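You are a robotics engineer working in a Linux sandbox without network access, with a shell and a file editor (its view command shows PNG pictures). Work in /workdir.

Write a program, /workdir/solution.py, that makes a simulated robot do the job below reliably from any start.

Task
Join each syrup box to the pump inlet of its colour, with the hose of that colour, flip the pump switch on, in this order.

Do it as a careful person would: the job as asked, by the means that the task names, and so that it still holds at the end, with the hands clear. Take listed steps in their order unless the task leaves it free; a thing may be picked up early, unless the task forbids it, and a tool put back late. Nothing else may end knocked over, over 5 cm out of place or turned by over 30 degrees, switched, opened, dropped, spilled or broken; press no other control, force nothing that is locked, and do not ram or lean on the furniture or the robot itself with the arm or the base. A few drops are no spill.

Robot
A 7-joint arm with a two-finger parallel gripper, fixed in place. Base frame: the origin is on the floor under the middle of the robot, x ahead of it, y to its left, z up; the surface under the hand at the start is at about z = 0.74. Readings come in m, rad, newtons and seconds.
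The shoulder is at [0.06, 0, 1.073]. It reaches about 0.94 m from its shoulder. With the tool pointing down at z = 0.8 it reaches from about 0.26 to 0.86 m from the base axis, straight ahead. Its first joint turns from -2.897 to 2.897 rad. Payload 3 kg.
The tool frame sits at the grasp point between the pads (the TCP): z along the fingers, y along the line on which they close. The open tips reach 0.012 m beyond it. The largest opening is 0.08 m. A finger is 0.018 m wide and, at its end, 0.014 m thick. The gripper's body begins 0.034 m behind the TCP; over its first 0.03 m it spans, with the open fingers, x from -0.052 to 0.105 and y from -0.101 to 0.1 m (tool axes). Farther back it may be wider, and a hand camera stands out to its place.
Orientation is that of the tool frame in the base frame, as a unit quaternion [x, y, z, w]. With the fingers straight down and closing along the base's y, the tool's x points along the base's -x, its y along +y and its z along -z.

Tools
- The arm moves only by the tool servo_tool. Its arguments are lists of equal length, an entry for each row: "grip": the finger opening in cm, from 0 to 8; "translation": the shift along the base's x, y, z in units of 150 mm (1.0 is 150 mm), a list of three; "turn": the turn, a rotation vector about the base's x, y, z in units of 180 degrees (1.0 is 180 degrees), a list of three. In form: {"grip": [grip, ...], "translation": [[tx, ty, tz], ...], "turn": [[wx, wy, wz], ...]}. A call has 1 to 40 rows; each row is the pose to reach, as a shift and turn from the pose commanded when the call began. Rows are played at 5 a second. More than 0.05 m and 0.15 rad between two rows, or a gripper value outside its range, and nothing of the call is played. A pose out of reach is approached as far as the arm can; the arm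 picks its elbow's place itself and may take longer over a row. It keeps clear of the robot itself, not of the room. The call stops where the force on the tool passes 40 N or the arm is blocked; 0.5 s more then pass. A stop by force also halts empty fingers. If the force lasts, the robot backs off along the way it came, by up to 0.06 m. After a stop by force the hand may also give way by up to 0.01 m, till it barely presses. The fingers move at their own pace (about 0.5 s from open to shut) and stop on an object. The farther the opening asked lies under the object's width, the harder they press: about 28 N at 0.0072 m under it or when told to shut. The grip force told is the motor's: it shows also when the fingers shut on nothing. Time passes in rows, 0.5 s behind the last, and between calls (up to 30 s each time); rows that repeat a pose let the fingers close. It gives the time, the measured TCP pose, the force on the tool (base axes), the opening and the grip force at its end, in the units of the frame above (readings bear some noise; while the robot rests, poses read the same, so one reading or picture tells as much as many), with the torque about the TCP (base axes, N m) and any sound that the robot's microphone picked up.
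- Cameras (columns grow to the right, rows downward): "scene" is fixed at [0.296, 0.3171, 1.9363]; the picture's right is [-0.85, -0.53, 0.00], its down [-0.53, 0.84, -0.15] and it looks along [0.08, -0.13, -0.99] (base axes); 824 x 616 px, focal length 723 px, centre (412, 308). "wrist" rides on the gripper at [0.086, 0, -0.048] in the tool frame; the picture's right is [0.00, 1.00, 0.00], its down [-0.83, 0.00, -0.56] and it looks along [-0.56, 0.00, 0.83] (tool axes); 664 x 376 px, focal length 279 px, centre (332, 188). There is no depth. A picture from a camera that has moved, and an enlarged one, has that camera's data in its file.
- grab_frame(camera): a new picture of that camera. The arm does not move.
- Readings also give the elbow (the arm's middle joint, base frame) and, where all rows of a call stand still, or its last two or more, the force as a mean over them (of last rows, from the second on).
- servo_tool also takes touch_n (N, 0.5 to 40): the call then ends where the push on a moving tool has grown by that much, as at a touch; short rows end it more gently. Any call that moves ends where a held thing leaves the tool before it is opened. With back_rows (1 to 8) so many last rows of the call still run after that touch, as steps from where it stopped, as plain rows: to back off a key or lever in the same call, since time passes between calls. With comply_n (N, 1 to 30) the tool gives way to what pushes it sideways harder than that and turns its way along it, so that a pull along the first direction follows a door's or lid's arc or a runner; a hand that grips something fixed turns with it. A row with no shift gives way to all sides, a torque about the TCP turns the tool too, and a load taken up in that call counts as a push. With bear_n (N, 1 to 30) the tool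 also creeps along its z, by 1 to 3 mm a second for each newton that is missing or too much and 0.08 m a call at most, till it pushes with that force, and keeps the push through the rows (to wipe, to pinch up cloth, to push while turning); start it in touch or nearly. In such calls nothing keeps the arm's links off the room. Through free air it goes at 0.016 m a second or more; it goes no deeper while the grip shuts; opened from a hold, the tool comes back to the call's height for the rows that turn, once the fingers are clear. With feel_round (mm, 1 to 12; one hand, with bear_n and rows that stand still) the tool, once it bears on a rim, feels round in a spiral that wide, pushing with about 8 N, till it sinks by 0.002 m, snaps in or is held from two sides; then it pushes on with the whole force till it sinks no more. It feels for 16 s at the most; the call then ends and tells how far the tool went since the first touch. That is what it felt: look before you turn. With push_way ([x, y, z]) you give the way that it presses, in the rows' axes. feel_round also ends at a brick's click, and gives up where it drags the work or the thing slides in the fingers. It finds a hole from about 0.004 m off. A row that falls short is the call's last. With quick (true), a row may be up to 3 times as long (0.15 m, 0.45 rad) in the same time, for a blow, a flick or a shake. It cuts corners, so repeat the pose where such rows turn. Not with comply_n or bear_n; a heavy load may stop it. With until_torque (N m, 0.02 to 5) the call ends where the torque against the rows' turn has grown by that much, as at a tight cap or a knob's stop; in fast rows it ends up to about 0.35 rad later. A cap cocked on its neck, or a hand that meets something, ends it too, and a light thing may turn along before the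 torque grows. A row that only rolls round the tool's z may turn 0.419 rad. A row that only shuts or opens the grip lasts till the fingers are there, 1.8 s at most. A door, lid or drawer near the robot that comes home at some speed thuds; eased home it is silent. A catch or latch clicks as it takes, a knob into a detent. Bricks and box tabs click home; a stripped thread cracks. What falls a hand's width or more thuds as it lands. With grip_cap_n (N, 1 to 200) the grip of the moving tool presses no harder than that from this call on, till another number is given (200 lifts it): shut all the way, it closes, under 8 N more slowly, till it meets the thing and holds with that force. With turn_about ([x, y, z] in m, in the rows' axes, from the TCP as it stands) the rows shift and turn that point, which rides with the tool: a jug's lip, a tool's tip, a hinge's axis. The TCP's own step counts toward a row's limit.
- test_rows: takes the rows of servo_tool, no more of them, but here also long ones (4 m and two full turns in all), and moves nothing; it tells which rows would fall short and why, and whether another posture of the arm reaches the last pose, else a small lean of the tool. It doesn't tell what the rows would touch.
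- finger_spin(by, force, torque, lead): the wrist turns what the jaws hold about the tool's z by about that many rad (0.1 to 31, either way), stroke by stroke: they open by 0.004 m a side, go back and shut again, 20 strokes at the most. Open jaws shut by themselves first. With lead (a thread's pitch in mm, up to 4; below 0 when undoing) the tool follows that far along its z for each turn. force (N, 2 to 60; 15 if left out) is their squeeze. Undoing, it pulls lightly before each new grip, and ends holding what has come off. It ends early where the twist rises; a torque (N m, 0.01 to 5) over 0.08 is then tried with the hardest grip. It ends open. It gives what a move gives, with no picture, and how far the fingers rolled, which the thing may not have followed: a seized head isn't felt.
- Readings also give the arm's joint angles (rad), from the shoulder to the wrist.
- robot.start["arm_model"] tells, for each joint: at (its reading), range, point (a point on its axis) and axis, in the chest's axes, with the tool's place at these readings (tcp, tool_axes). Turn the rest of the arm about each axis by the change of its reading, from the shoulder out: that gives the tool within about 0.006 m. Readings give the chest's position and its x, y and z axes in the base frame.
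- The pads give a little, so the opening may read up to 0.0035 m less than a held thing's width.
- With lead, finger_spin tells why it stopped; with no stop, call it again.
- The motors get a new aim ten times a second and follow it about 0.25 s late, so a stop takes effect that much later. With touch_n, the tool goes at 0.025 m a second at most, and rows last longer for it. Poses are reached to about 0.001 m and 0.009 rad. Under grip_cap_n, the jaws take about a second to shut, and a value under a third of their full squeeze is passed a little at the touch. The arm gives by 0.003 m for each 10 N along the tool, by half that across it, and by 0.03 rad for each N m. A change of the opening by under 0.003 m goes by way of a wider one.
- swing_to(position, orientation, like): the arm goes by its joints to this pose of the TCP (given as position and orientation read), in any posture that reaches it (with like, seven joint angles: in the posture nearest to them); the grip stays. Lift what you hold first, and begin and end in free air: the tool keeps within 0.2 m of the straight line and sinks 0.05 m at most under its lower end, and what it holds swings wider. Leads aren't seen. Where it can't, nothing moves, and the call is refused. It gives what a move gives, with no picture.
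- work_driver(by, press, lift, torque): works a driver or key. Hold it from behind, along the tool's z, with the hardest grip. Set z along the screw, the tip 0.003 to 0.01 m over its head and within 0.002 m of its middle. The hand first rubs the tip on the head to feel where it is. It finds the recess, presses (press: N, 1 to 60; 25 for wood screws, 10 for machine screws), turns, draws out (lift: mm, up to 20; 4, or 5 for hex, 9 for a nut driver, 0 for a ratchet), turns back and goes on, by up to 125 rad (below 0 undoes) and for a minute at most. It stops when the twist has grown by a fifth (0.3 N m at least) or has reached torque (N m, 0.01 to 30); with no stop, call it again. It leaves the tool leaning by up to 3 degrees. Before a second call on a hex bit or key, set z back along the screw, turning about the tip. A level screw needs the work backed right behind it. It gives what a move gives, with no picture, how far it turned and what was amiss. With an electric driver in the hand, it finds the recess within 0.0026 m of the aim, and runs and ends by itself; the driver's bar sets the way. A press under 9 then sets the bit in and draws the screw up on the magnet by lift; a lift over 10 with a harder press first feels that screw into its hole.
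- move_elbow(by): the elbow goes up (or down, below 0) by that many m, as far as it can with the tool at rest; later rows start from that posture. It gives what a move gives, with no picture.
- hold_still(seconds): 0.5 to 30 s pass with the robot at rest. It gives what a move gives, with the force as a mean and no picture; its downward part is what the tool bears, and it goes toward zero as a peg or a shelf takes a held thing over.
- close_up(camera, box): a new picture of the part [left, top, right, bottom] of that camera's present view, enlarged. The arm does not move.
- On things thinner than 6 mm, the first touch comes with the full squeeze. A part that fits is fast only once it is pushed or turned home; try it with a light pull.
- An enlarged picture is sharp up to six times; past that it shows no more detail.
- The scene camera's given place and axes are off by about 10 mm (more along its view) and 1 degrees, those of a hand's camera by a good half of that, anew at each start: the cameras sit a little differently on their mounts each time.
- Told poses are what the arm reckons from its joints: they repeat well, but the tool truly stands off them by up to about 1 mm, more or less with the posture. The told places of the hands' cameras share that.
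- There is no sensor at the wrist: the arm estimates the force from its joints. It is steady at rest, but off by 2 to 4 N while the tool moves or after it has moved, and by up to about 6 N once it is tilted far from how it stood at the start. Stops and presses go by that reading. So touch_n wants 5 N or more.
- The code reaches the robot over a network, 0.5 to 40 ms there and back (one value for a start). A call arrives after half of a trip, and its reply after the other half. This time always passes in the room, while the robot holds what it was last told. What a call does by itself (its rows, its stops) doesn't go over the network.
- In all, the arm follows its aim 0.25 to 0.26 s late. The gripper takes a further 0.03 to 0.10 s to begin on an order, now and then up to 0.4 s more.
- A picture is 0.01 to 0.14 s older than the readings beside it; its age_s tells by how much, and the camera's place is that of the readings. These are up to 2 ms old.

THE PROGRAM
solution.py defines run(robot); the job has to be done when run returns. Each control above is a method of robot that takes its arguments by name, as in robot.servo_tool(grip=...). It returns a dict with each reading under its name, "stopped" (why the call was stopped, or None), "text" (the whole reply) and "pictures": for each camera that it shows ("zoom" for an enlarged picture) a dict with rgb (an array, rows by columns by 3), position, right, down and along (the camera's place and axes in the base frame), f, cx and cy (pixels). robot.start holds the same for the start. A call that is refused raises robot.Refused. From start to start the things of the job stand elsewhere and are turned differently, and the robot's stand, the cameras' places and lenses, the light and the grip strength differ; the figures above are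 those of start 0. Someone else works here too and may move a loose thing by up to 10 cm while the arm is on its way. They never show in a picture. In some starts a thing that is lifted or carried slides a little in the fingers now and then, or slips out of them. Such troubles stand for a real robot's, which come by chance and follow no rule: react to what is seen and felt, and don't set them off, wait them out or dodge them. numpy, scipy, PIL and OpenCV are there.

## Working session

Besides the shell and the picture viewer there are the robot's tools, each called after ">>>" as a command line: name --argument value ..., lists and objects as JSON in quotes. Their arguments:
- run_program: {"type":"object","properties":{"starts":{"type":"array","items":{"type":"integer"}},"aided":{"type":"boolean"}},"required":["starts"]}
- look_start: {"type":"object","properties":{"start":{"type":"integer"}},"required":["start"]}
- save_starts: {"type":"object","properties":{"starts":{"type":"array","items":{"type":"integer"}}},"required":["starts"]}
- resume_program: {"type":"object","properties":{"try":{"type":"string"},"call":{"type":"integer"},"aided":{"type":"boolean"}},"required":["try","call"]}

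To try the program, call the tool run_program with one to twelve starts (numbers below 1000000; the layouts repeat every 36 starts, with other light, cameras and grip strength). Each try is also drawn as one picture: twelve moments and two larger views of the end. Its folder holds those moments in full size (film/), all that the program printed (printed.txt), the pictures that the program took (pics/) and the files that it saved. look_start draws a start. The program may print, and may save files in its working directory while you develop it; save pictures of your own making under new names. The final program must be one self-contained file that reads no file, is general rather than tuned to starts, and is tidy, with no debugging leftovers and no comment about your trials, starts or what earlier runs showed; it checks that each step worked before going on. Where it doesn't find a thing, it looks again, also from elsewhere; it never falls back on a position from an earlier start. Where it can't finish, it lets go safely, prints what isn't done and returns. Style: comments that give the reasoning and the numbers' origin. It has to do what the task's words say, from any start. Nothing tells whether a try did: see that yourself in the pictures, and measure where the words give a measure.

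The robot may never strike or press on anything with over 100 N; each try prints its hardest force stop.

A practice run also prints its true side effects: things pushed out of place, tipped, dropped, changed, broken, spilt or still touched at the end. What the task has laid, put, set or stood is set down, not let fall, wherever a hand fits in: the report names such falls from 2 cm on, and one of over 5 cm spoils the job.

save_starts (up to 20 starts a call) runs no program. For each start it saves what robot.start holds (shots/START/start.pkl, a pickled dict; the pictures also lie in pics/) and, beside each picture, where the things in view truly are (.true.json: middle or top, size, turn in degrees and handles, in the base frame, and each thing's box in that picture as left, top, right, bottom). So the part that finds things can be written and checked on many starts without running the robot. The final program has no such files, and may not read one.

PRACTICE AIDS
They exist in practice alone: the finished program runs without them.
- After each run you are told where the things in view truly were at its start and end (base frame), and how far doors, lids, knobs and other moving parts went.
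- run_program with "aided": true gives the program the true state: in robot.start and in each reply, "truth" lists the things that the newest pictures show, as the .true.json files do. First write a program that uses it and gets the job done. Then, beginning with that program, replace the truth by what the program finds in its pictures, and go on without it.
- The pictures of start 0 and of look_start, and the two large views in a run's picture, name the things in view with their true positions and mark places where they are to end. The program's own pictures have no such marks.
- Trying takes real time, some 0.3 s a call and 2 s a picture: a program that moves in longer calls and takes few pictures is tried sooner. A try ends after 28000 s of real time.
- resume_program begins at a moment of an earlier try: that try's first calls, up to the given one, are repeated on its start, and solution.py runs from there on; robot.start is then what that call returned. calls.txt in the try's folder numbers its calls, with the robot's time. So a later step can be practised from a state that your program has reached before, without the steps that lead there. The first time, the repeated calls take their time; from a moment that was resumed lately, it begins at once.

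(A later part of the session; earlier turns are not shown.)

```bash
cd /workdir && wc -l src/*.py && cat src/h_job.py
```

```text
   180 src/a_base.py
    90 src/b_row.py
   377 src/c_arm.py
    90 src/dbg.py
   200 src/e_map.py
   169 src/f_station.py
   311 src/g_plan.py
   439 src/h_job.py
  1856 total
# ---------------------------------------------------------------------------------------------------- The job

TOUCH = 6                      # N; the force reading wanders by up to 4 N while the arm moves
# The openings at which the soft pads hold a 16 mm plug and an 8 mm hose; other readings mean none, or two things.
ON_PLUG, ON_HOSE = (0.0125, 0.0175), (0.003, 0.0095)
# Turns of the hand, as swing and tilt in degrees, that shed a loop of hose. From the camera's stalk it drops when
# the camera is lowered and swung round; from the ledge over a finger's pad when the hand is twisted.
OFF_CAMERA = np.array([(45, 45), (-45, 45), (70, 45)])
OFF_FINGER = np.array([(90, 0), (-90, 0), (140, 0), (-140, 0)])


class Job:
    def __init__(self, robot):
        self.robot, self.arm = robot, Arm(robot)
        self.eyes = Eyes(robot, self.arm)
        DBG.eyes = self.eyes
        self.station = self.planner = None
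        self.resting_place = None   # where to put down what the hand holds, should the step fail
        self.misses = Counter()     # looks that came to nothing; each moves the next look aside
        self.switched = False

    def aside(self, subject):
        return (0, 0.08, -0.12)[self.misses[subject] % 3]

    def persist(self, step, *arguments):
        """Does a step, and up to twice more if it goes wrong."""
        for left in (2, 1, 0):
            try:
                return step(*arguments)
            except Trouble:
                DBG.trouble()
                self.misses[step] += 1
                self.let_go()
                if not left:
                    raise

    def set_up(self):
        self.arm.set_grip(OPENING)
        station = Station(locate_row(self.robot, self.eyes))
        calibrate(self.eyes, station, 0.3 * self.aside(self.set_up))
        self.station, self.arm.gap = station, station.gap
        for side in (1, -1):
            self.square_up(side)
        self.planner = Planner(self.arm, station)

    def square_up(self, side):
        """Measures the boxes of one side. One that stands so far out of line that the hand cannot get at its
        neighbour's spout is nudged back, only as far as needed: to 14 mm and 11 degrees out of line."""
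        station, arm, row = self.station, self.arm, self.station.row
        for _ in range(4):
            measure_boxes(self.eyes, station, side)
            faces = [station.ports[colour, "box"] for colour in station.colours(side)]
            poses = [pose_at(face.world([-GRIP_BEHIND - PLUG_HALF, 0, PORT_Z + PLUG_RADIUS]), face.yaw, TILTS["box"])
                     for face in faces]
            if station.clearance(np.array(poses), plugs=False).min() > 0.003:
                return
            face = min(faces, key=lambda face: row.local(face.world(grid([0], [-BOX_HALF, BOX_HALF], [0])))[:, 0].min())
            skew, height = side * (face.yaw - row.yaw), PORT_Z + 0.047  # the shut fingers pass over the spout
            if skew > np.radians(14):
                # A slanting push at its corner turns a box by about 7 rad for each metre.
                spot, way = face.world([0, side * 0.032, height]), heading(face.yaw + side * np.radians(50))
                length = min((skew - np.radians(11)) / 6.9, 0.03)
            else:
                spot, way = face.world([0, side * 0.014 * np.sign(skew), height]), heading(face.yaw)
                length = np.clip(-0.014 - row.local(face.origin)[0], 0.003, 0.03)
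            DBG.log('push', side, np.degrees(skew), length)
            # Leaning 35 degrees, the tips' corner is 15 mm ahead of and 14 mm beside the TCP, and leads the body.
            touch = pose_at(spot - row.axes @ [0.015, side * 0.014 * np.sign(skew), 0], row.yaw, np.radians(35))
            arm.set_grip(0.0)
            arm.go(shifted(touch, -0.012 * row.axes[:, 0]), [shifted(touch, length * way)])
            # A box slides at 15 N; nearly twice that means that it is blocked.
            arm.move(touch, shifted(touch, (length + 0.002) * way), speed=0.015, touch_n=28)
            arm.move(shifted(arm.aim, -0.025 * row.axes[:, 0]), speed=0.05)
            arm.set_grip(OPENING)

    # Taking hold and letting go

    def lower(self, pose):
        """Goes down to a pose at the table, the last 2 cm by touch; tells by how much something stopped it short."""
        arm = self.arm
        arm.travel(shifted(pose, 0.02 * UP), [pose])
        arm.move(pose, speed=0.015, touch_n=TOUCH)
        return arm.pose[2] - pose[2]

    def straddle(self, pose, slack):
        """Sets the open fingers down. One that lands on another hose draws it aside by opening on it, pressed down
        by 1.5 mm, which is 5 N. What stands over 2 cm high is no hose on the table."""
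        arm = self.arm
        for _ in range(3):
            short = self.lower(pose)
            if short <= slack:
                return
            if short > 0.02:
                break
            DBG.log('SPREAD %.4f' % short)
            arm.move(shifted(arm.pose, -0.0015 * UP))
            arm.set_grip(0.06)
            DBG.both(self, 'spread')
            arm.move(shifted(pose, (short + 0.015) * UP))
            arm.set_grip(OPENING)
        raise Trouble("the fingers came down on something")

    def carry(self, goal, then=()):
        arm = self.arm
        if arm.aim[2] < CARRY:
            arm.travel(shifted(arm.aim, (CARRY - arm.aim[2]) * UP), speed=0.08)
        arm.swing(goal, then, aside=-0.07 * self.station.row.axes[:, 0])

    def let_go(self):
        """Sets down what the hand holds, at its resting place or else right below, and takes the hand away."""
        arm, place = self.arm, self.resting_place
        self.resting_place = None
        if place is not None and arm.grip == 0 and arm.width > ON_HOSE[0]:
            try:
                if np.linalg.norm((place - arm.aim)[:2]) > 0.01:
                    self.carry(shifted(place, 0.06 * UP), [place])
                self.lower(shifted(place, 0.001 * UP))
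            except Trouble:
                arm.move(shifted(arm.aim, (TABLE + 0.017 - arm.aim[2]) * UP), speed=0.025, touch_n=TOUCH)
            DBG.both(self, 'down')
        arm.set_grip(OPENING)
        if place is not None:
            # A bent hose wedges itself between the fingers; they open wide once they are over its neighbours.
            arm.move(shifted(arm.aim, 0.016 * UP), speed=0.08)
            arm.set_grip(0.06)
            self.rise_free([*OFF_FINGER, *OFF_CAMERA], look=True)
            DBG.both(self, 'released')

    def rises(self, *way):
        """Takes the hand along the way by touch, and tells whether nothing held it back."""
        return self.arm.move(*way, touch_n=TOUCH) or "force" not in (self.arm.reply["stopped"] or "")

    def rise_free(self, turns, back=0.0, look=False):
        """Takes the empty hand up. A loop of hose may hang on it and would pull its plugs out: a taut one is felt
        and is slackened by 3 cm, a slack one is seen and is taken down again. The hand then makes one of the turns
        after another, until the loop has dropped off."""
        arm, station = self.arm, self.station
        low = shifted(arm.aim, 0.04 * UP + back)
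        top = arm.over(low)
        free = self.rises(low, top)
        slack = low if free else shifted(arm.aim, max(low[2] - arm.aim[2], -0.03) * UP)
        for swing, tilt in np.radians(turns):
            if free:
                if not (look and arm.aim[2] > CRUISE - 0.01 and shows_lifted_hose(self.eyes.look(), station)):
                    break
                DBG.log('RIDING')
                arm.move(top)
            DBG.log('HOOKED')
            DBG.both(self, 'hooked')
            for retreat in np.arange(0.004, 0.07, 0.01):
                leaning = pose_at(slack[:3] - retreat * station.row.axes[:, 0], slack[3], tilt)
                way = [slack, leaning, leaning - [0, 0, 0, swing, 0, 0]]
                if station.clearance(np.array(steps_along(way, 0.01, 0.1))).min() > 0.004:
                    arm.move(slack, speed=0.06)
                    arm.move(*way[1:], speed=0.05, touch_n=10)
                    free = self.rises(arm.over(arm.aim))
                    break
        if not free:
            arm.move(slack, speed=0.06)
            raise Caught("the hand is caught in a hose")
        arm.grip = OPENING

    def move_hose(self, end, way):
        arm, grip = self.arm, way[0]
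        on_plug = np.linalg.norm(grip[:2] - end.plug.centre[:2]) < 0.025
        arm.go(shifted(grip, 0.06 * UP), way)
        self.straddle(grip, 0.004)
        arm.set_grip(0.0)
        self.resting_place = grip
        if not ON_HOSE[0] < arm.width < (ON_PLUG if on_plug else ON_HOSE)[1]:
            raise Trouble("the fingers did not close on the hose alone")
        # The move ends before it pulls with the 11 N that would undo a plug. Over 6.5 mm a second hose may be in
        # the fingers, and the way leaves no slack for that one. Long rows keep each part of the way in one call,
        # as the force counts anew from each.
        gently = dict(speed=0.1, touch_n=TOUCH if arm.width > 0.0065 and not on_plug else 8)
        if not arm.move(*way[1:3], **gently):
            raise Trouble("the hose was held down")
        place = way[-1].copy()
        if not arm.move(*way[3:-1], **gently):
            DBG.log('GIVE')
            # What is gained is kept: the hose is given 2 cm and laid down there, turned as planned.
            place[:2] = (arm.aim[:3] + 0.02 * heading(bearing(end.root - arm.aim[:3])))[:2]
            above = shifted(place, 0.02 * UP)
            if self.station.clearance(place) < 0.005 or not (arm.is_clear([arm.aim, above])
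                                                             and arm.move(above, **gently)):
                raise Trouble("the hose was held back")
        self.resting_place = place
        self.planner.fallen[end.port] += end.hanging
        self.let_go()

    # Joining a plug

    def take_plug(self, end):
        """Measures the plug from two close views and grips it. Tells where the front of its body is in the tool's
        axes, and the hand's tilt at which it is level."""
        arm, eyes, plug = self.arm, self.eyes, end.plug
        pose = end.grip(plug)
        above = raised(pose, pose[2] + 0.115)
        # Only a slanting view shows the plug's slope, and a turned hand has its camera almost over the plug.
        slanting = shifted(grips_at(plug.centre, pose[3], TILTS[end.kind], GRIP_BEHIND), 0.08 * UP)
        if (end.turned and self.station.clearance(slanting) > 0.02
                and arm.reaches(raised(slanting, CRUISE), slanting, pose)):
            above = slanting
        whole = arm.reaches(raised(above, CRUISE), above, *end.journey())
        arm.go(above, end.journey() if whole else [pose])
        views = [eyes.look_at(plug.centre, 0.03)]
        arm.travel(shifted(pose, 0.045 * UP), [pose])
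        views.append(eyes.look_at(plug.centre, 0.03))
        fitted = fit_plug(views, end.colour, plug)
        DBG.fit(views, plug, fitted)
        if fitted is None or np.linalg.norm(fitted.centre - plug.centre) > 0.012:
            raise Trouble("the plug is not where it was seen")
        # The hand follows the plug's slope as far as its camera stays off the table; a port forgives 5 degrees more.
        tilt = min(TILTS[end.kind] + fitted.pitch, np.radians(32))
        if not np.radians(-15) <= fitted.pitch <= tilt - TILTS[end.kind] + np.radians(5):
            raise Trouble("the plug lies too steeply")
        pose = end.grip(fitted, tilt)
        pose[2] = max(pose[2], fitted.world([-GRIP_BEHIND, 0, 0])[2] + 0.007)
        if self.station.clearance(pose) < 0.001:
            raise Trouble("the plug lies too near the boxes")
        self.straddle(pose, 0.0025)
        arm.set_grip(0.0)
        self.resting_place = pose
        if not ON_PLUG[0] < arm.width < ON_PLUG[1]:
            raise Trouble("the fingers did not close on the plug alone")
        front = (fitted.world([PLUG_HALF, 0, 0]) - arm.pose[:3]) @ attitude(arm.pose)
        # The closing fingers bring the plug to their middle. Less tilt would put the hand's body on the box.
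        return front * [1, 0, 1], max(tilt - fitted.pitch, TILTS[end.kind] - np.radians(0.5))

    def aim_at(self, port):
        """The port's middle as the hand's camera sees it from just before it, where the errors of the arm are the
        same as at the port. None if less than a quarter of its ring shows there."""
        face = self.station.ports[port]
        radius = INLET_RING if port[1] == "inlet" else BOX_RING
        centre = face.world(PORT_Z * UP)
        view = self.eyes.look_at(centre, 0.028)
        for _, _, pixels in find_rings(view, face, radius, (-0.006, 0.007), (-0.006, 0.007)):
            if len(pixels) >= 15:
                def misfit(shift):
                    # One view tells little of depth, so that is held nearest to the measured value.
                    moved = Frame(face.world(shift), face.yaw)
                    return np.r_[ring_misfit(view, pixels, moved, radius, PORT_Z + shift[2]), shift * [500, 100, 300]]

                fit = least_squares(misfit, np.zeros(3), loss="cauchy", f_scale=0.3, x_scale=1e-3)
                DBG.log('aim', port, len(pixels), np.round(fit.x * 1e3, 1), (abs(fit.fun) < 0.3).sum())
                if (abs(fit.fun) < 0.3).sum() >= 15:
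                    return centre + face.axes @ fit.x
        return None

    def snapped(self, since):
        return any("snap" in sound for sound in self.arm.sounds[since:])

    def push_home(self, flush, way):
        """Pushes on in steps of 2 mm until the latch snaps, which takes up to 14 N. At 22 N the plug would slide
        in the fingers."""
        arm = self.arm
        heard, rest = len(arm.sounds), arm.force @ way
        arm.move(shifted(flush, -0.006 * way), speed=0.01, touch_n=10)
        for _ in range(10):
            if self.snapped(heard) or rest - arm.force @ way > 19 or (arm.pose - flush)[:3] @ way > 0.008:
                break
            arm.move(shifted(arm.aim, 0.002 * way))
        return self.snapped(heard)

    def feel_home(self, flush, way):
        """For a tip that stands on the port's rim: feels round for the hole, and pushes home from there."""
        arm = self.arm
        arm.move(shifted(flush, -(TIP_LENGTH + 0.002) * way), speed=0.02)
        heard = len(arm.sounds)
        arm.play([arm.aim] * 4, bear_n=10, feel_round=5, push_way=way.tolist())
        arm.aim = arm.pose
        return self.snapped(heard) or self.push_home(shifted(arm.aim, ((flush - arm.aim)[:3] @ way) * way), way)

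    def join(self, end):
        arm, port = self.arm, end.port
        face = self.station.ports[port]
        way = face.axes[:, 0]
        front, tilt = self.take_plug(end)
        DBG.hand(self, 'held')
        # The pose at which the plug's body is flush with the port's face.
        flush = about_face(pose_at(face.world(PORT_Z * UP), face.yaw, tilt), end.turned)
        flush = shifted(flush, -attitude(flush) @ front)
        if not self.station.anchor(end.colour):
            # The other end may come to hang over the edge, so the plug must not go back toward it.
            self.resting_place = shifted(flush, -0.062 * way + (self.resting_place[2] - flush[2]) * UP)
        # From 5 cm before and above the port, the camera sees it under the held plug.
        self.carry(shifted(flush, 0.052 * UP - 0.048 * way), [shifted(flush, -0.02 * way), shifted(flush, 0.01 * way)])
        DBG.hand(self, 'carried')
        if arm.width < ON_PLUG[0]:
            raise Trouble("the plug slipped out")
        seen = None if end.turned else self.aim_at(port)
        if seen is not None:
            flush = shifted(flush, seen - face.world(PORT_Z * UP))
        elif end.kind == "box":
            raise Trouble("the box is not where it was")
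        before = shifted(flush, -(TIP_LENGTH + 0.006) * way)
        if not arm.move(shifted(before, 0.025 * UP), before, before, speed=0.06):
            raise Trouble("the way to the port was blocked")
        if not self.push_home(flush, way):
            DBG.hand(self, 'stuck')
            DBG.log('FEEL')
            if not self.feel_home(flush, way):
                DBG.hand(self, 'stuck')
                arm.move(shifted(arm.pose, -0.025 * way), speed=0.03)
                raise Trouble("the plug did not latch")
        self.station.seated.add(port)
        self.resting_place = None
        # The push ends first. Then the fingers open no wider than fits between plugs 4 cm apart.
        arm.move(arm.pose)
        arm.set_grip(0.023)
        DBG.log('SEATED', port)
        # The camera is swung toward the inside of the hose's loop first.
        inward = np.sign((end.root - face.origin) @ face.axes[:, 1])
        self.rise_free([*OFF_CAMERA * [inward, 1], *OFF_FINGER], -0.008 * way)

    # Working through the hoses

    def plug_shows(self, view, port):
        """Whether the port's colour shows where the top of a joined plug would be."""
        body = self.station.ports[port].world(grid([-0.027, -0.024, -0.021], [-0.003, 0, 0.003], [PORT_Z + 0.004]))
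        hue, saturation, value = np.median(view.sample(view.hsv, body, cv2.INTER_NEAREST), 0)
        card = all(low < x < high for x, (low, high) in zip((hue, saturation, value), CARDBOARD))
        return saturation > 0.22 and label_of(hue, saturation * value) == LABELS[port[0]] and not card

    def look_over(self, side):
        """Maps one side of the table. A joined plug that shows neither there nor from close by is struck off."""
        station = self.station
        table = survey(self.eyes, station, side, self.aside(side))
        for port in sorted(port for port in station.seated if station.side_of(port[0]) == side):
            if any(self.plug_shows(view, port) for view in table.views):
                continue
            DBG.log('not shown', port)
            if port[1] == "box":
                measure_boxes(self.eyes, station, side)
            face = station.ports[port]
            self.arm.go_near(pose_at(face.world([0, 0, 0.96]), face.yaw, np.radians(-15)))
            if not self.plug_shows(self.eyes.look_at(face.world(PORT_Z * UP), 0.05), port):
                DBG.log('LOST', port)
                station.seated.discard(port)
                table = TableMap(table.views, station)
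        return table

    def work(self, side, fewest, may_move=True):
        """Joins the hoses of one side until none has so many free ends any more. Three hoses need a move and a
        join each; after ten steps the other side has its turn, which may also clear the way."""
        station, planner = self.station, self.planner
        for _ in range(10):
            if not station.unfinished(fewest, side):
                return
            try:
                table = self.look_over(side)
                end, way = planner.choose(table, station.unfinished(fewest, side), may_move)
                if end is None:
                    self.misses[side] += may_move
                    return
                (planner.moves if way else planner.joins)[end.port] += 1
                planner.tried.append(way[0][:3] if way else end.plug.centre)
                if way is None:
                    DBG.log('JOIN', end.port)
                    self.square_up(side)
                    self.join(end)
                else:
                    DBG.log('MOVE', end.port)
                    self.move_hose(end, way)
            except Trouble:
                DBG.trouble()
                self.let_go()

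    def connect(self):
        """One end of every hose is joined before any second end, since a hose joined at both ends would arch over
        loose ones. The inner ends of the two sides overlap, so a plug that lies free on the right goes first."""
        self.work(-1, 2, may_move=False)
        for _ in range(5):
            for side, fewest in ((1, 2), (-1, 2), (-1, 1), (1, 1)):
                self.work(side, fewest)
            for side in (1, -1):
                self.persist(self.look_over, side)
            if len(self.station.seated) == len(self.station.ports):
                return
        raise Trouble("not all plugs could be joined")

    # The switch

    def find_knob(self):
        """Where to take the red slider on the pump's top, as u and v."""
        row = self.station.row
        self.arm.go_near(self.station.pose(0.02, 0.3 * self.aside(self.switch_on), 0.96, 0, -12))
        top = grid(np.arange(120) * 0.0005, np.arange(-100, 100) * 0.0005, [KNOB_TOP])
        view = self.eyes.look_at(row.world(top[[0, -1]]), 0.01)
        labels = view.sample(view.labels(), row.world(top).reshape(120, 200, 3), cv2.INTER_NEAREST)
        red = top[labels.ravel() == LABELS["red"]]
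        if len(red) < 300:  # a quarter of its top
            raise Trouble("the switch was not found")
        DBG.log('knob', len(red), np.percentile(red[:, 0], [2, 98]), np.median(red[:, 1]))
        # Its front face shows red as well, so only its far end is sure. The fingers go half their width from there.
        return np.percentile(red[:, 0], 98) - 0.009, np.median(red[:, 1])

    def switch_on(self):
        """The slider rests 16 mm to the left of the pump's middle at OFF, and 16 mm to the right at ON. The open
        fingers go round it with their tips 5 mm over the pump, and push it over by touch."""
        arm, station = self.arm, self.station
        u, v = self.find_knob()
        if v > -0.012:
            around = station.pose(u, v, PUMP_TOP + 0.017, 0, 0)
            arm.go(shifted(around, 0.03 * UP), [around])
            if not arm.move(around, speed=0.025, touch_n=TOUCH):
                raise Trouble("the fingers came down on the switch")
            arm.move(station.pose(u, -0.023, around[2], 0, 0), speed=0.012, touch_n=14)
            arm.move(shifted(arm.pose, 0.004 * station.row.axes[:, 1]))
            if self.find_knob()[1] > -0.012:
                raise Trouble("the switch did not stay at ON")
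        self.switched = True

    def stand_clear(self):
        self.let_go()
        self.arm.go_near(shifted(self.arm.aim, max(CRUISE + 0.12 - self.arm.aim[2], 0) * UP))

    def left_undone(self):
        seated = self.station.seated if self.station else ()
        plugs = [f"the {colour} hose at its {kind}" for colour in HUES for kind in TILTS
                 if (colour, kind) not in seated]
        return plugs + ([] if self.switched else ["the pump switch"])


def run(robot):
    job = Job(robot)
    try:
        try:
            job.persist(job.set_up)
            job.connect()
            job.persist(job.switch_on)
        except (Trouble, robot.Refused) as trouble:
            print("Stopped:", trouble)
        job.stand_clear()
    except (Trouble, Caught, robot.Refused) as trouble:
        print("Stopped:", trouble)
    undone = job.left_undone()
    print("Not done: " + ", ".join(undone) if undone else "All six hoses are joined and the pump is on.")
    DBG.end(job)
```

```bash
cd /workdir && cat src/f_station.py && cat src/b_row.py
```

```text
# --------------------------------------------------------------------------------------- Measuring the station

class Station:
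    """What is known of the pump and the boxes. A port is (colour, "inlet" or "box"); its frame lies under its
    middle with x into it."""

    def __init__(self, row):
        self.row, self.edge = row, None
        self.ports, self.seated = {}, set()

    def solids(self, plugs=False):
        """Blocks, each as (frame, near end, far end, half width, top)."""
        solids = [(self.row, 0, PUMP_DEPTH, PUMP_HALF, PUMP_TOP)]
        solids += [(face, 0, BOX_DEPTH, BOX_HALF, BOX_TOP) for (_, kind), face in self.ports.items() if kind == "box"]
        if plugs:
            # A joined plug stands out by its body, its ferrule and a stiff bit of hose.
            solids += [(self.ports[port], -0.045, 0, 0.009, PORT_Z + 0.009) for port in self.seated]
        return solids

    def gap(self, points, plugs=True):
        gap = np.inf
        for frame, near, far, half, top in self.solids(plugs):
            u, v, z = np.moveaxis(frame.local(points), -1, 0)
            gap = np.minimum(gap, np.maximum(np.maximum(near - u, u - far), np.maximum(abs(v) - half, z - top)))
        return gap

    def clearance(self, poses, plugs=True):
        return self.gap(hand_at(poses[..., :3], attitude(poses)), plugs).min(-1)

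    def pose(self, u, v, z, yaw, tilt):
        """A pose given in the row's frame, with its angles in degrees."""
        return pose_at(self.row.world([u, v, z]), self.row.yaw + np.radians(yaw), np.radians(tilt))

    def anchor(self, colour):
        """The kind of port in which this hose is already joined, or None."""
        return next((kind for kind in ("inlet", "box") if (colour, kind) in self.seated), None)

    def side_of(self, colour):
        return np.sign(self.row.local(self.ports[colour, "box"].origin)[1])

    def colours(self, side):
        return [colour for colour, kind in self.ports if kind == "box" and self.side_of(colour) == side]

    def unfinished(self, fewest, side):
        """The colours of one side whose hoses have at least so many free ends."""
        return [colour for colour in self.colours(side)
                if sum((colour, kind) not in self.seated for kind in ("inlet", "box")) >= fewest]


class Eyes:
    """The hand camera, with its white and its true place on the mount once they are measured."""

    def __init__(self, robot, arm):
        self.robot, self.arm = robot, arm
        self.white, self.mount = None, np.zeros(6)
        self.lens = View(robot.start["pictures"]["wrist"])
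        start = arm.pose
        self.lens_origin = (self.lens.told_origin - start[:3]) @ attitude(start)
        self.lens_axes = attitude(start).T @ self.lens.told_axes

    def look(self):
        return View(self.robot.grab_frame(camera="wrist")["pictures"]["wrist"], self.white, self.mount)

    def look_at(self, points, margin):
        """A view of the points and this margin round them, enlarged up to five times; six is the sharp limit."""
        pose, lens = self.arm.pose, self.lens
        lens.told_origin = pose[:3] + attitude(pose) @ self.lens_origin
        lens.told_axes = attitude(pose) @ self.lens_axes
        lens.remount(self.mount)
        pixels = lens.project(np.atleast_2d(points))
        spare = margin * lens.f / np.linalg.norm(np.atleast_2d(points).mean(0) - lens.origin)
        size = lens.size * np.clip(((np.ptp(pixels, axis=0) + 2 * spare) / lens.size).max(), 0.2, 1)
        corner = np.clip((pixels.max(0) + pixels.min(0) - size) / 2, 0, lens.size - size)
        reply = self.robot.close_up(camera="wrist", box=[int(x) for x in (*corner, *(corner + size))])
        return View(reply["pictures"]["zoom"], self.white, self.mount)


def locate_row(robot, eyes):
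    """While the arm hides too much of the row for half the full score, it moves and both cameras look again."""
    views = [View(picture) for picture in robot.start["pictures"].values()]
    for azimuth in np.radians([0, 45, -45, 0]):
        score, row = find_row(views)
        if score > 1.2:
            return row
        eyes.arm.go(pose_at(0.4 * heading(azimuth) + 1.2 * UP, azimuth, 0.0))
        views += [eyes.look(), View(robot.grab_frame(camera="scene")["pictures"]["scene"])]
    raise Trouble("the pump and the boxes were not found")


def calibrate(eyes, station, aside):
    """The camera is told up to 6 mm and 0.6 degrees off, and a plug must meet its port within about 1 mm. So the
    camera's mount and the pump's place are fitted together to the inlets' rings, seen from four unlike poses."""
    sightings = []
    for u, v, *rest in ((-0.07, 0, 0.97, 0, -15), (-0.12, -0.1, 0.95, 40, 5), (-0.12, 0.1, 0.95, -40, 5),
                        (-0.10, 0, 0.86, 0, 15)):
        eyes.arm.go_near(station.pose(u, v + aside, *rest))
        if eyes.white is None:
            view = eyes.look()
            table = station.row.world(grid(np.linspace(-0.19, -0.06, 20), np.linspace(-0.25, 0.25, 50), [TABLE]))
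            eyes.white = np.median(view.sample(view.rgb, table), 0)
        view = eyes.look_at(station.row.world([[0, -PUMP_HALF, PORT_Z], [0, PUMP_HALF, PORT_Z]]), 0.035)
        rings = find_rings(view, station.row, INLET_RING, (-0.05, 0.05), (-0.15, 0.15), count=6)
        sightings += [(view, *ring) for ring in rings if ring[0] and len(ring[2]) > 35]
    centres = {colour: [face.origin for _, seen, face, _ in sightings if seen == colour] for colour in HUES}
    if min(map(len, centres.values())) < 2:
        raise Trouble("not all inlets were found")
    centres = {colour: np.median(found, 0) for colour, found in centres.items()}
    order = sorted(HUES, key=lambda colour: station.row.local(centres[colour])[1])
    slots = dict(zip(order, INLET_SLOTS))

    def inlet(values, colour):
        return Frame(Frame(values[6:8], values[8]).world([0, slots[colour], 0]), values[8])

    def misfit(values):
        errors = [values[:6] / np.repeat([0.01, 0.02], 3)]
        for view, colour, _, pixels in sightings:
            view.remount(values[:6])
            errors.append(ring_misfit(view, pixels, inlet(values, colour), INLET_RING))
        return np.concatenate(errors)

    guess = np.r_[np.zeros(6), np.mean(list(centres.values()), 0)[:2], station.row.yaw]
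    result = least_squares(misfit, guess, loss="soft_l1", f_scale=0.3, x_scale=1e-3)
    DBG.log('cal', len(sightings), np.round(result.x[:3] * 1e3, 1), np.round(np.degrees(result.x[3:6]), 2), result.x[6:], np.median(abs(result.fun)), eyes.white)
    if np.median(abs(result.fun)) > 0.4:
        raise Trouble("the inlets do not fit one pump")
    eyes.mount, station.row = result.x[:6], Frame(result.x[6:8], result.x[8])
    station.ports.update({(colour, "inlet"): inlet(result.x, colour) for colour in HUES})


def measure_boxes(eyes, station, side):
    """Finds the three spouts on one side of the pump, from up to three places. The boxes are loose, so each is
    sought up to 11 cm out of line and askew."""
    row, found = station.row, {}
    for u, v, z in ((-0.12, 0.26, 0.95), (-0.16, 0.33, 0.95), (-0.09, 0.2, 0.94)):
        eyes.arm.go_near(station.pose(u, side * v, z, 0, 10))
        view = eyes.look_at(row.world([[0, side * 0.15, PORT_Z], [0, side * 0.45, PORT_Z]]), 0.03)
        for colour, face, pixels in find_rings(view, row, BOX_RING, (-0.11, 0.03), sorted((side * 0.14, side * 0.48)),
                                               side * np.radians([0, 20]), count=4):
            if colour and colour not in found and len(pixels) > 35:
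                fit = least_squares(lambda p: ring_misfit(view, pixels, Frame(p[:2], p[2]), BOX_RING),
                                    [*face.origin[:2], face.yaw], loss="soft_l1", f_scale=0.2, x_scale=1e-3)
                if np.median(abs(fit.fun)) < 0.3:
                    found[colour] = Frame(fit.x[:2], fit.x[2])
                DBG.log('box', colour, len(pixels), np.round(row.local([*fit.x[:2], 0])[:2], 4), 'yaw %.1f' % np.degrees(fit.x[2] - row.yaw), 'med %.2f' % np.median(abs(fit.fun)))
        station.ports.update({(colour, "box"): face for colour, face in found.items()})
        # A joined plug may hide its ring.
        joined = {colour for colour in station.colours(side) if (colour, "box") in station.seated}
        if len(joined.union(found)) >= 3:
            return
    raise Trouble("not all boxes were found")


def survey(eyes, station, side, aside):
    """Maps one half of the table. From 0.3 m up a view spans 0.7 m of it, and the two views lie apart both along
    and across the row, so that a hose in any direction shows its height."""
    views = []
    places = [station.pose(-0.17, side * (0.14 + aside), 1.03, 0, -13),
              station.pose(-0.08, side * (0.28 + aside), 1.03, 0, -25)]
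    for pose in sorted(places, key=lambda pose: np.linalg.norm(pose[:3] - eyes.arm.aim[:3])):
        eyes.arm.go_near(pose)
        views.append(eyes.look())
    if station.edge is None:
        station.edge = find_edge(views, station.row)
        DBG.log('edge', station.edge)
    table = TableMap(views, station)
    DBG.map(table, station)
    return table


def find_row(views):
    """The row's frame to about 2 cm, with a score of 2.5 at best. Seen from above, the row is a dark pump between
    two runs of cardboard with coloured labels along their front; that pattern is tried at every place and yaw."""
    step, reach = 0.01, 1.3
    line = np.arange(-reach, reach, step)
    plane = grid(line, line, [0.0]).reshape(len(line), len(line), 3)
    maps = np.zeros((3, len(line), len(line)), np.float32)
    for view in views:
        card = cv2.inRange(view.hsv, *np.transpose(CARDBOARD)).astype(np.float32) / 255
        label = np.float32((view.labels() > BARE) & (view.hsv[..., 1] > 0.4)) * (1 - card)
        dark = ((view.hsv[..., 2] < 0.6) & (view.hsv[..., 1] < 0.3)).astype(np.float32)
        for k, (mask, z) in enumerate(((card, BOX_TOP), (label, BOX_TOP), (dark, PUMP_TOP))):
            maps[k] = np.maximum(maps[k], view.sample(cv2.blur(mask, (5, 5)), plane + z * UP))
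    patch = np.arange(-45, 46) * step
    patch = grid(patch, patch, [0.0]).reshape(91, 91, 3)
    best = (-np.inf, None)
    for yaw in np.radians(np.arange(-180, 180, 2)):
        u, v, _ = np.moveaxis(Frame((0, 0), yaw).local(patch), -1, 0)
        boxes = (abs(v) > PUMP_HALF) & (abs(v) < ROW_HALF)
        card = boxes & (u > LABEL_DEPTH) & (u < BOX_DEPTH)
        label = boxes & (u > 0) & (u < LABEL_DEPTH)
        # The last 4 cm of the pump's top carry white caps.
        pump = (abs(v) < PUMP_HALF) & (u > 0) & (u < PUMP_DEPTH - 0.04)
        share = [m / m.sum() for m in (card, label, pump)]
        kernels = (share[0] - 0.5 * share[1] - share[2], share[1] - share[0], 0.5 * share[2])
        score = sum(cv2.filter2D(m, -1, k.astype(np.float32), borderType=cv2.BORDER_CONSTANT)
                    for m, k in zip(maps, kernels))
        # The ports face the robot and lie within its reach.
        ahead = plane @ heading(yaw)
        score[(ahead < 0.3) | (np.linalg.norm(plane, axis=-1) > 1.0)] = -np.inf
        at = np.unravel_index(score.argmax(), score.shape)
        if score[at] > best[0]:
            best = (score[at], Frame(plane[at], yaw))
    return best


def circle(radius, count):
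    """Points on a circle in a port's face."""
    angles = np.arange(count) * 2 * np.pi / count
    return radius * np.stack([0 * angles, np.cos(angles), np.sin(angles)], -1)


def find_rings(view, face, radius, depth, side, turns=(0.0,), count=1):
    """The clearest white rings within these spans of depth and side from a face, each as (the colour inside it,
    its frame, pixels on its line)."""
    scale = view.f / np.linalg.norm(face.world([0, np.mean(side), PORT_Z]) - view.origin)
    # What is white and under 4 mm wide, blurred by 1 mm so that a search in steps of 1.5 to 2 mm cannot miss it.
    lines = cv2.morphologyEx(view.image.min(-1), cv2.MORPH_TOPHAT, disc(max(int(0.004 * scale) | 1, 5)))
    soft = cv2.GaussianBlur(np.minimum(lines / 0.2, 1), (0, 0), 0.001 * scale)
    centres = face.world(grid(np.arange(*depth, 0.002), np.arange(*side, 0.0015), [PORT_Z]))
    yaws, scores = face.yaw + np.array(turns), []
    for yaw in yaws:
        # Unlike lettering, a ring has no white just inside or outside it.
        around = [view.sample(soft, centres[:, None] + circle(share * radius, points) @ turn(UP, yaw).T).mean(1)
                  for share, points in ((1.0, 24), (0.7, 12), (1.25, 12))]
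        scores.append(around[0] - 0.5 * (around[1] + around[2]))
    yaws, scores = yaws[np.argmax(scores, 0)], np.max(scores, 0)
    pixels, rings = view.project(centres), []
    while len(rings) < count and scores.max() > 0.08:
        best = scores.argmax()
        ring = Frame(centres[best], yaws[best])
        hue, saturation, value = np.median(
            view.sample(view.hsv, ring.world(circle(0.7 * radius, 24) + PORT_Z * UP), cv2.INTER_NEAREST), 0)
        label = label_of(hue, saturation * value)
        colour = next((colour for colour in HUES if LABELS[colour] == label), None)
        rings.append((colour, ring, ring_pixels(view, lines, ring, radius)))
        scores[np.linalg.norm(pixels - pixels[best], axis=1) < 1.4 * radius * scale] = 0
    return rings


def ring_pixels(view, lines, face, radius):
    """The middle of the white line on each of 60 spokes, left out where it is hidden or is not one thin line."""
    centre = face.world(PORT_Z * UP)
    radii = radius + np.linspace(-0.0035, 0.0035, 57)
    spokes = circle(1.0, 60) @ face.axes.T
    profiles = view.sample(lines, centre + spokes[:, None] * radii[:, None])
    peak = profiles.max(1, keepdims=True)
    weight = np.maximum(profiles - 0.6 * peak, 0) + 1e-9
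    at = weight @ radii / weight.sum(1)
    spread = np.sqrt(np.maximum(weight @ radii ** 2 / weight.sum(1) - at ** 2, 0))
    good = (peak[:, 0] > 0.06) & (spread < 0.0006)
    return view.project(centre + spokes * at[:, None])[good]


def ring_misfit(view, pixels, face, radius, z=PORT_Z):
    """By how many mm the pixels miss a ring on this face. On the true ring they miss by 0.1 to 0.2 mm."""
    centre = face.world(z * UP)
    return 1000 * (np.linalg.norm(view.on_plane(pixels, centre, face.axes[:, 0]) - centre, axis=1) - radius)
```

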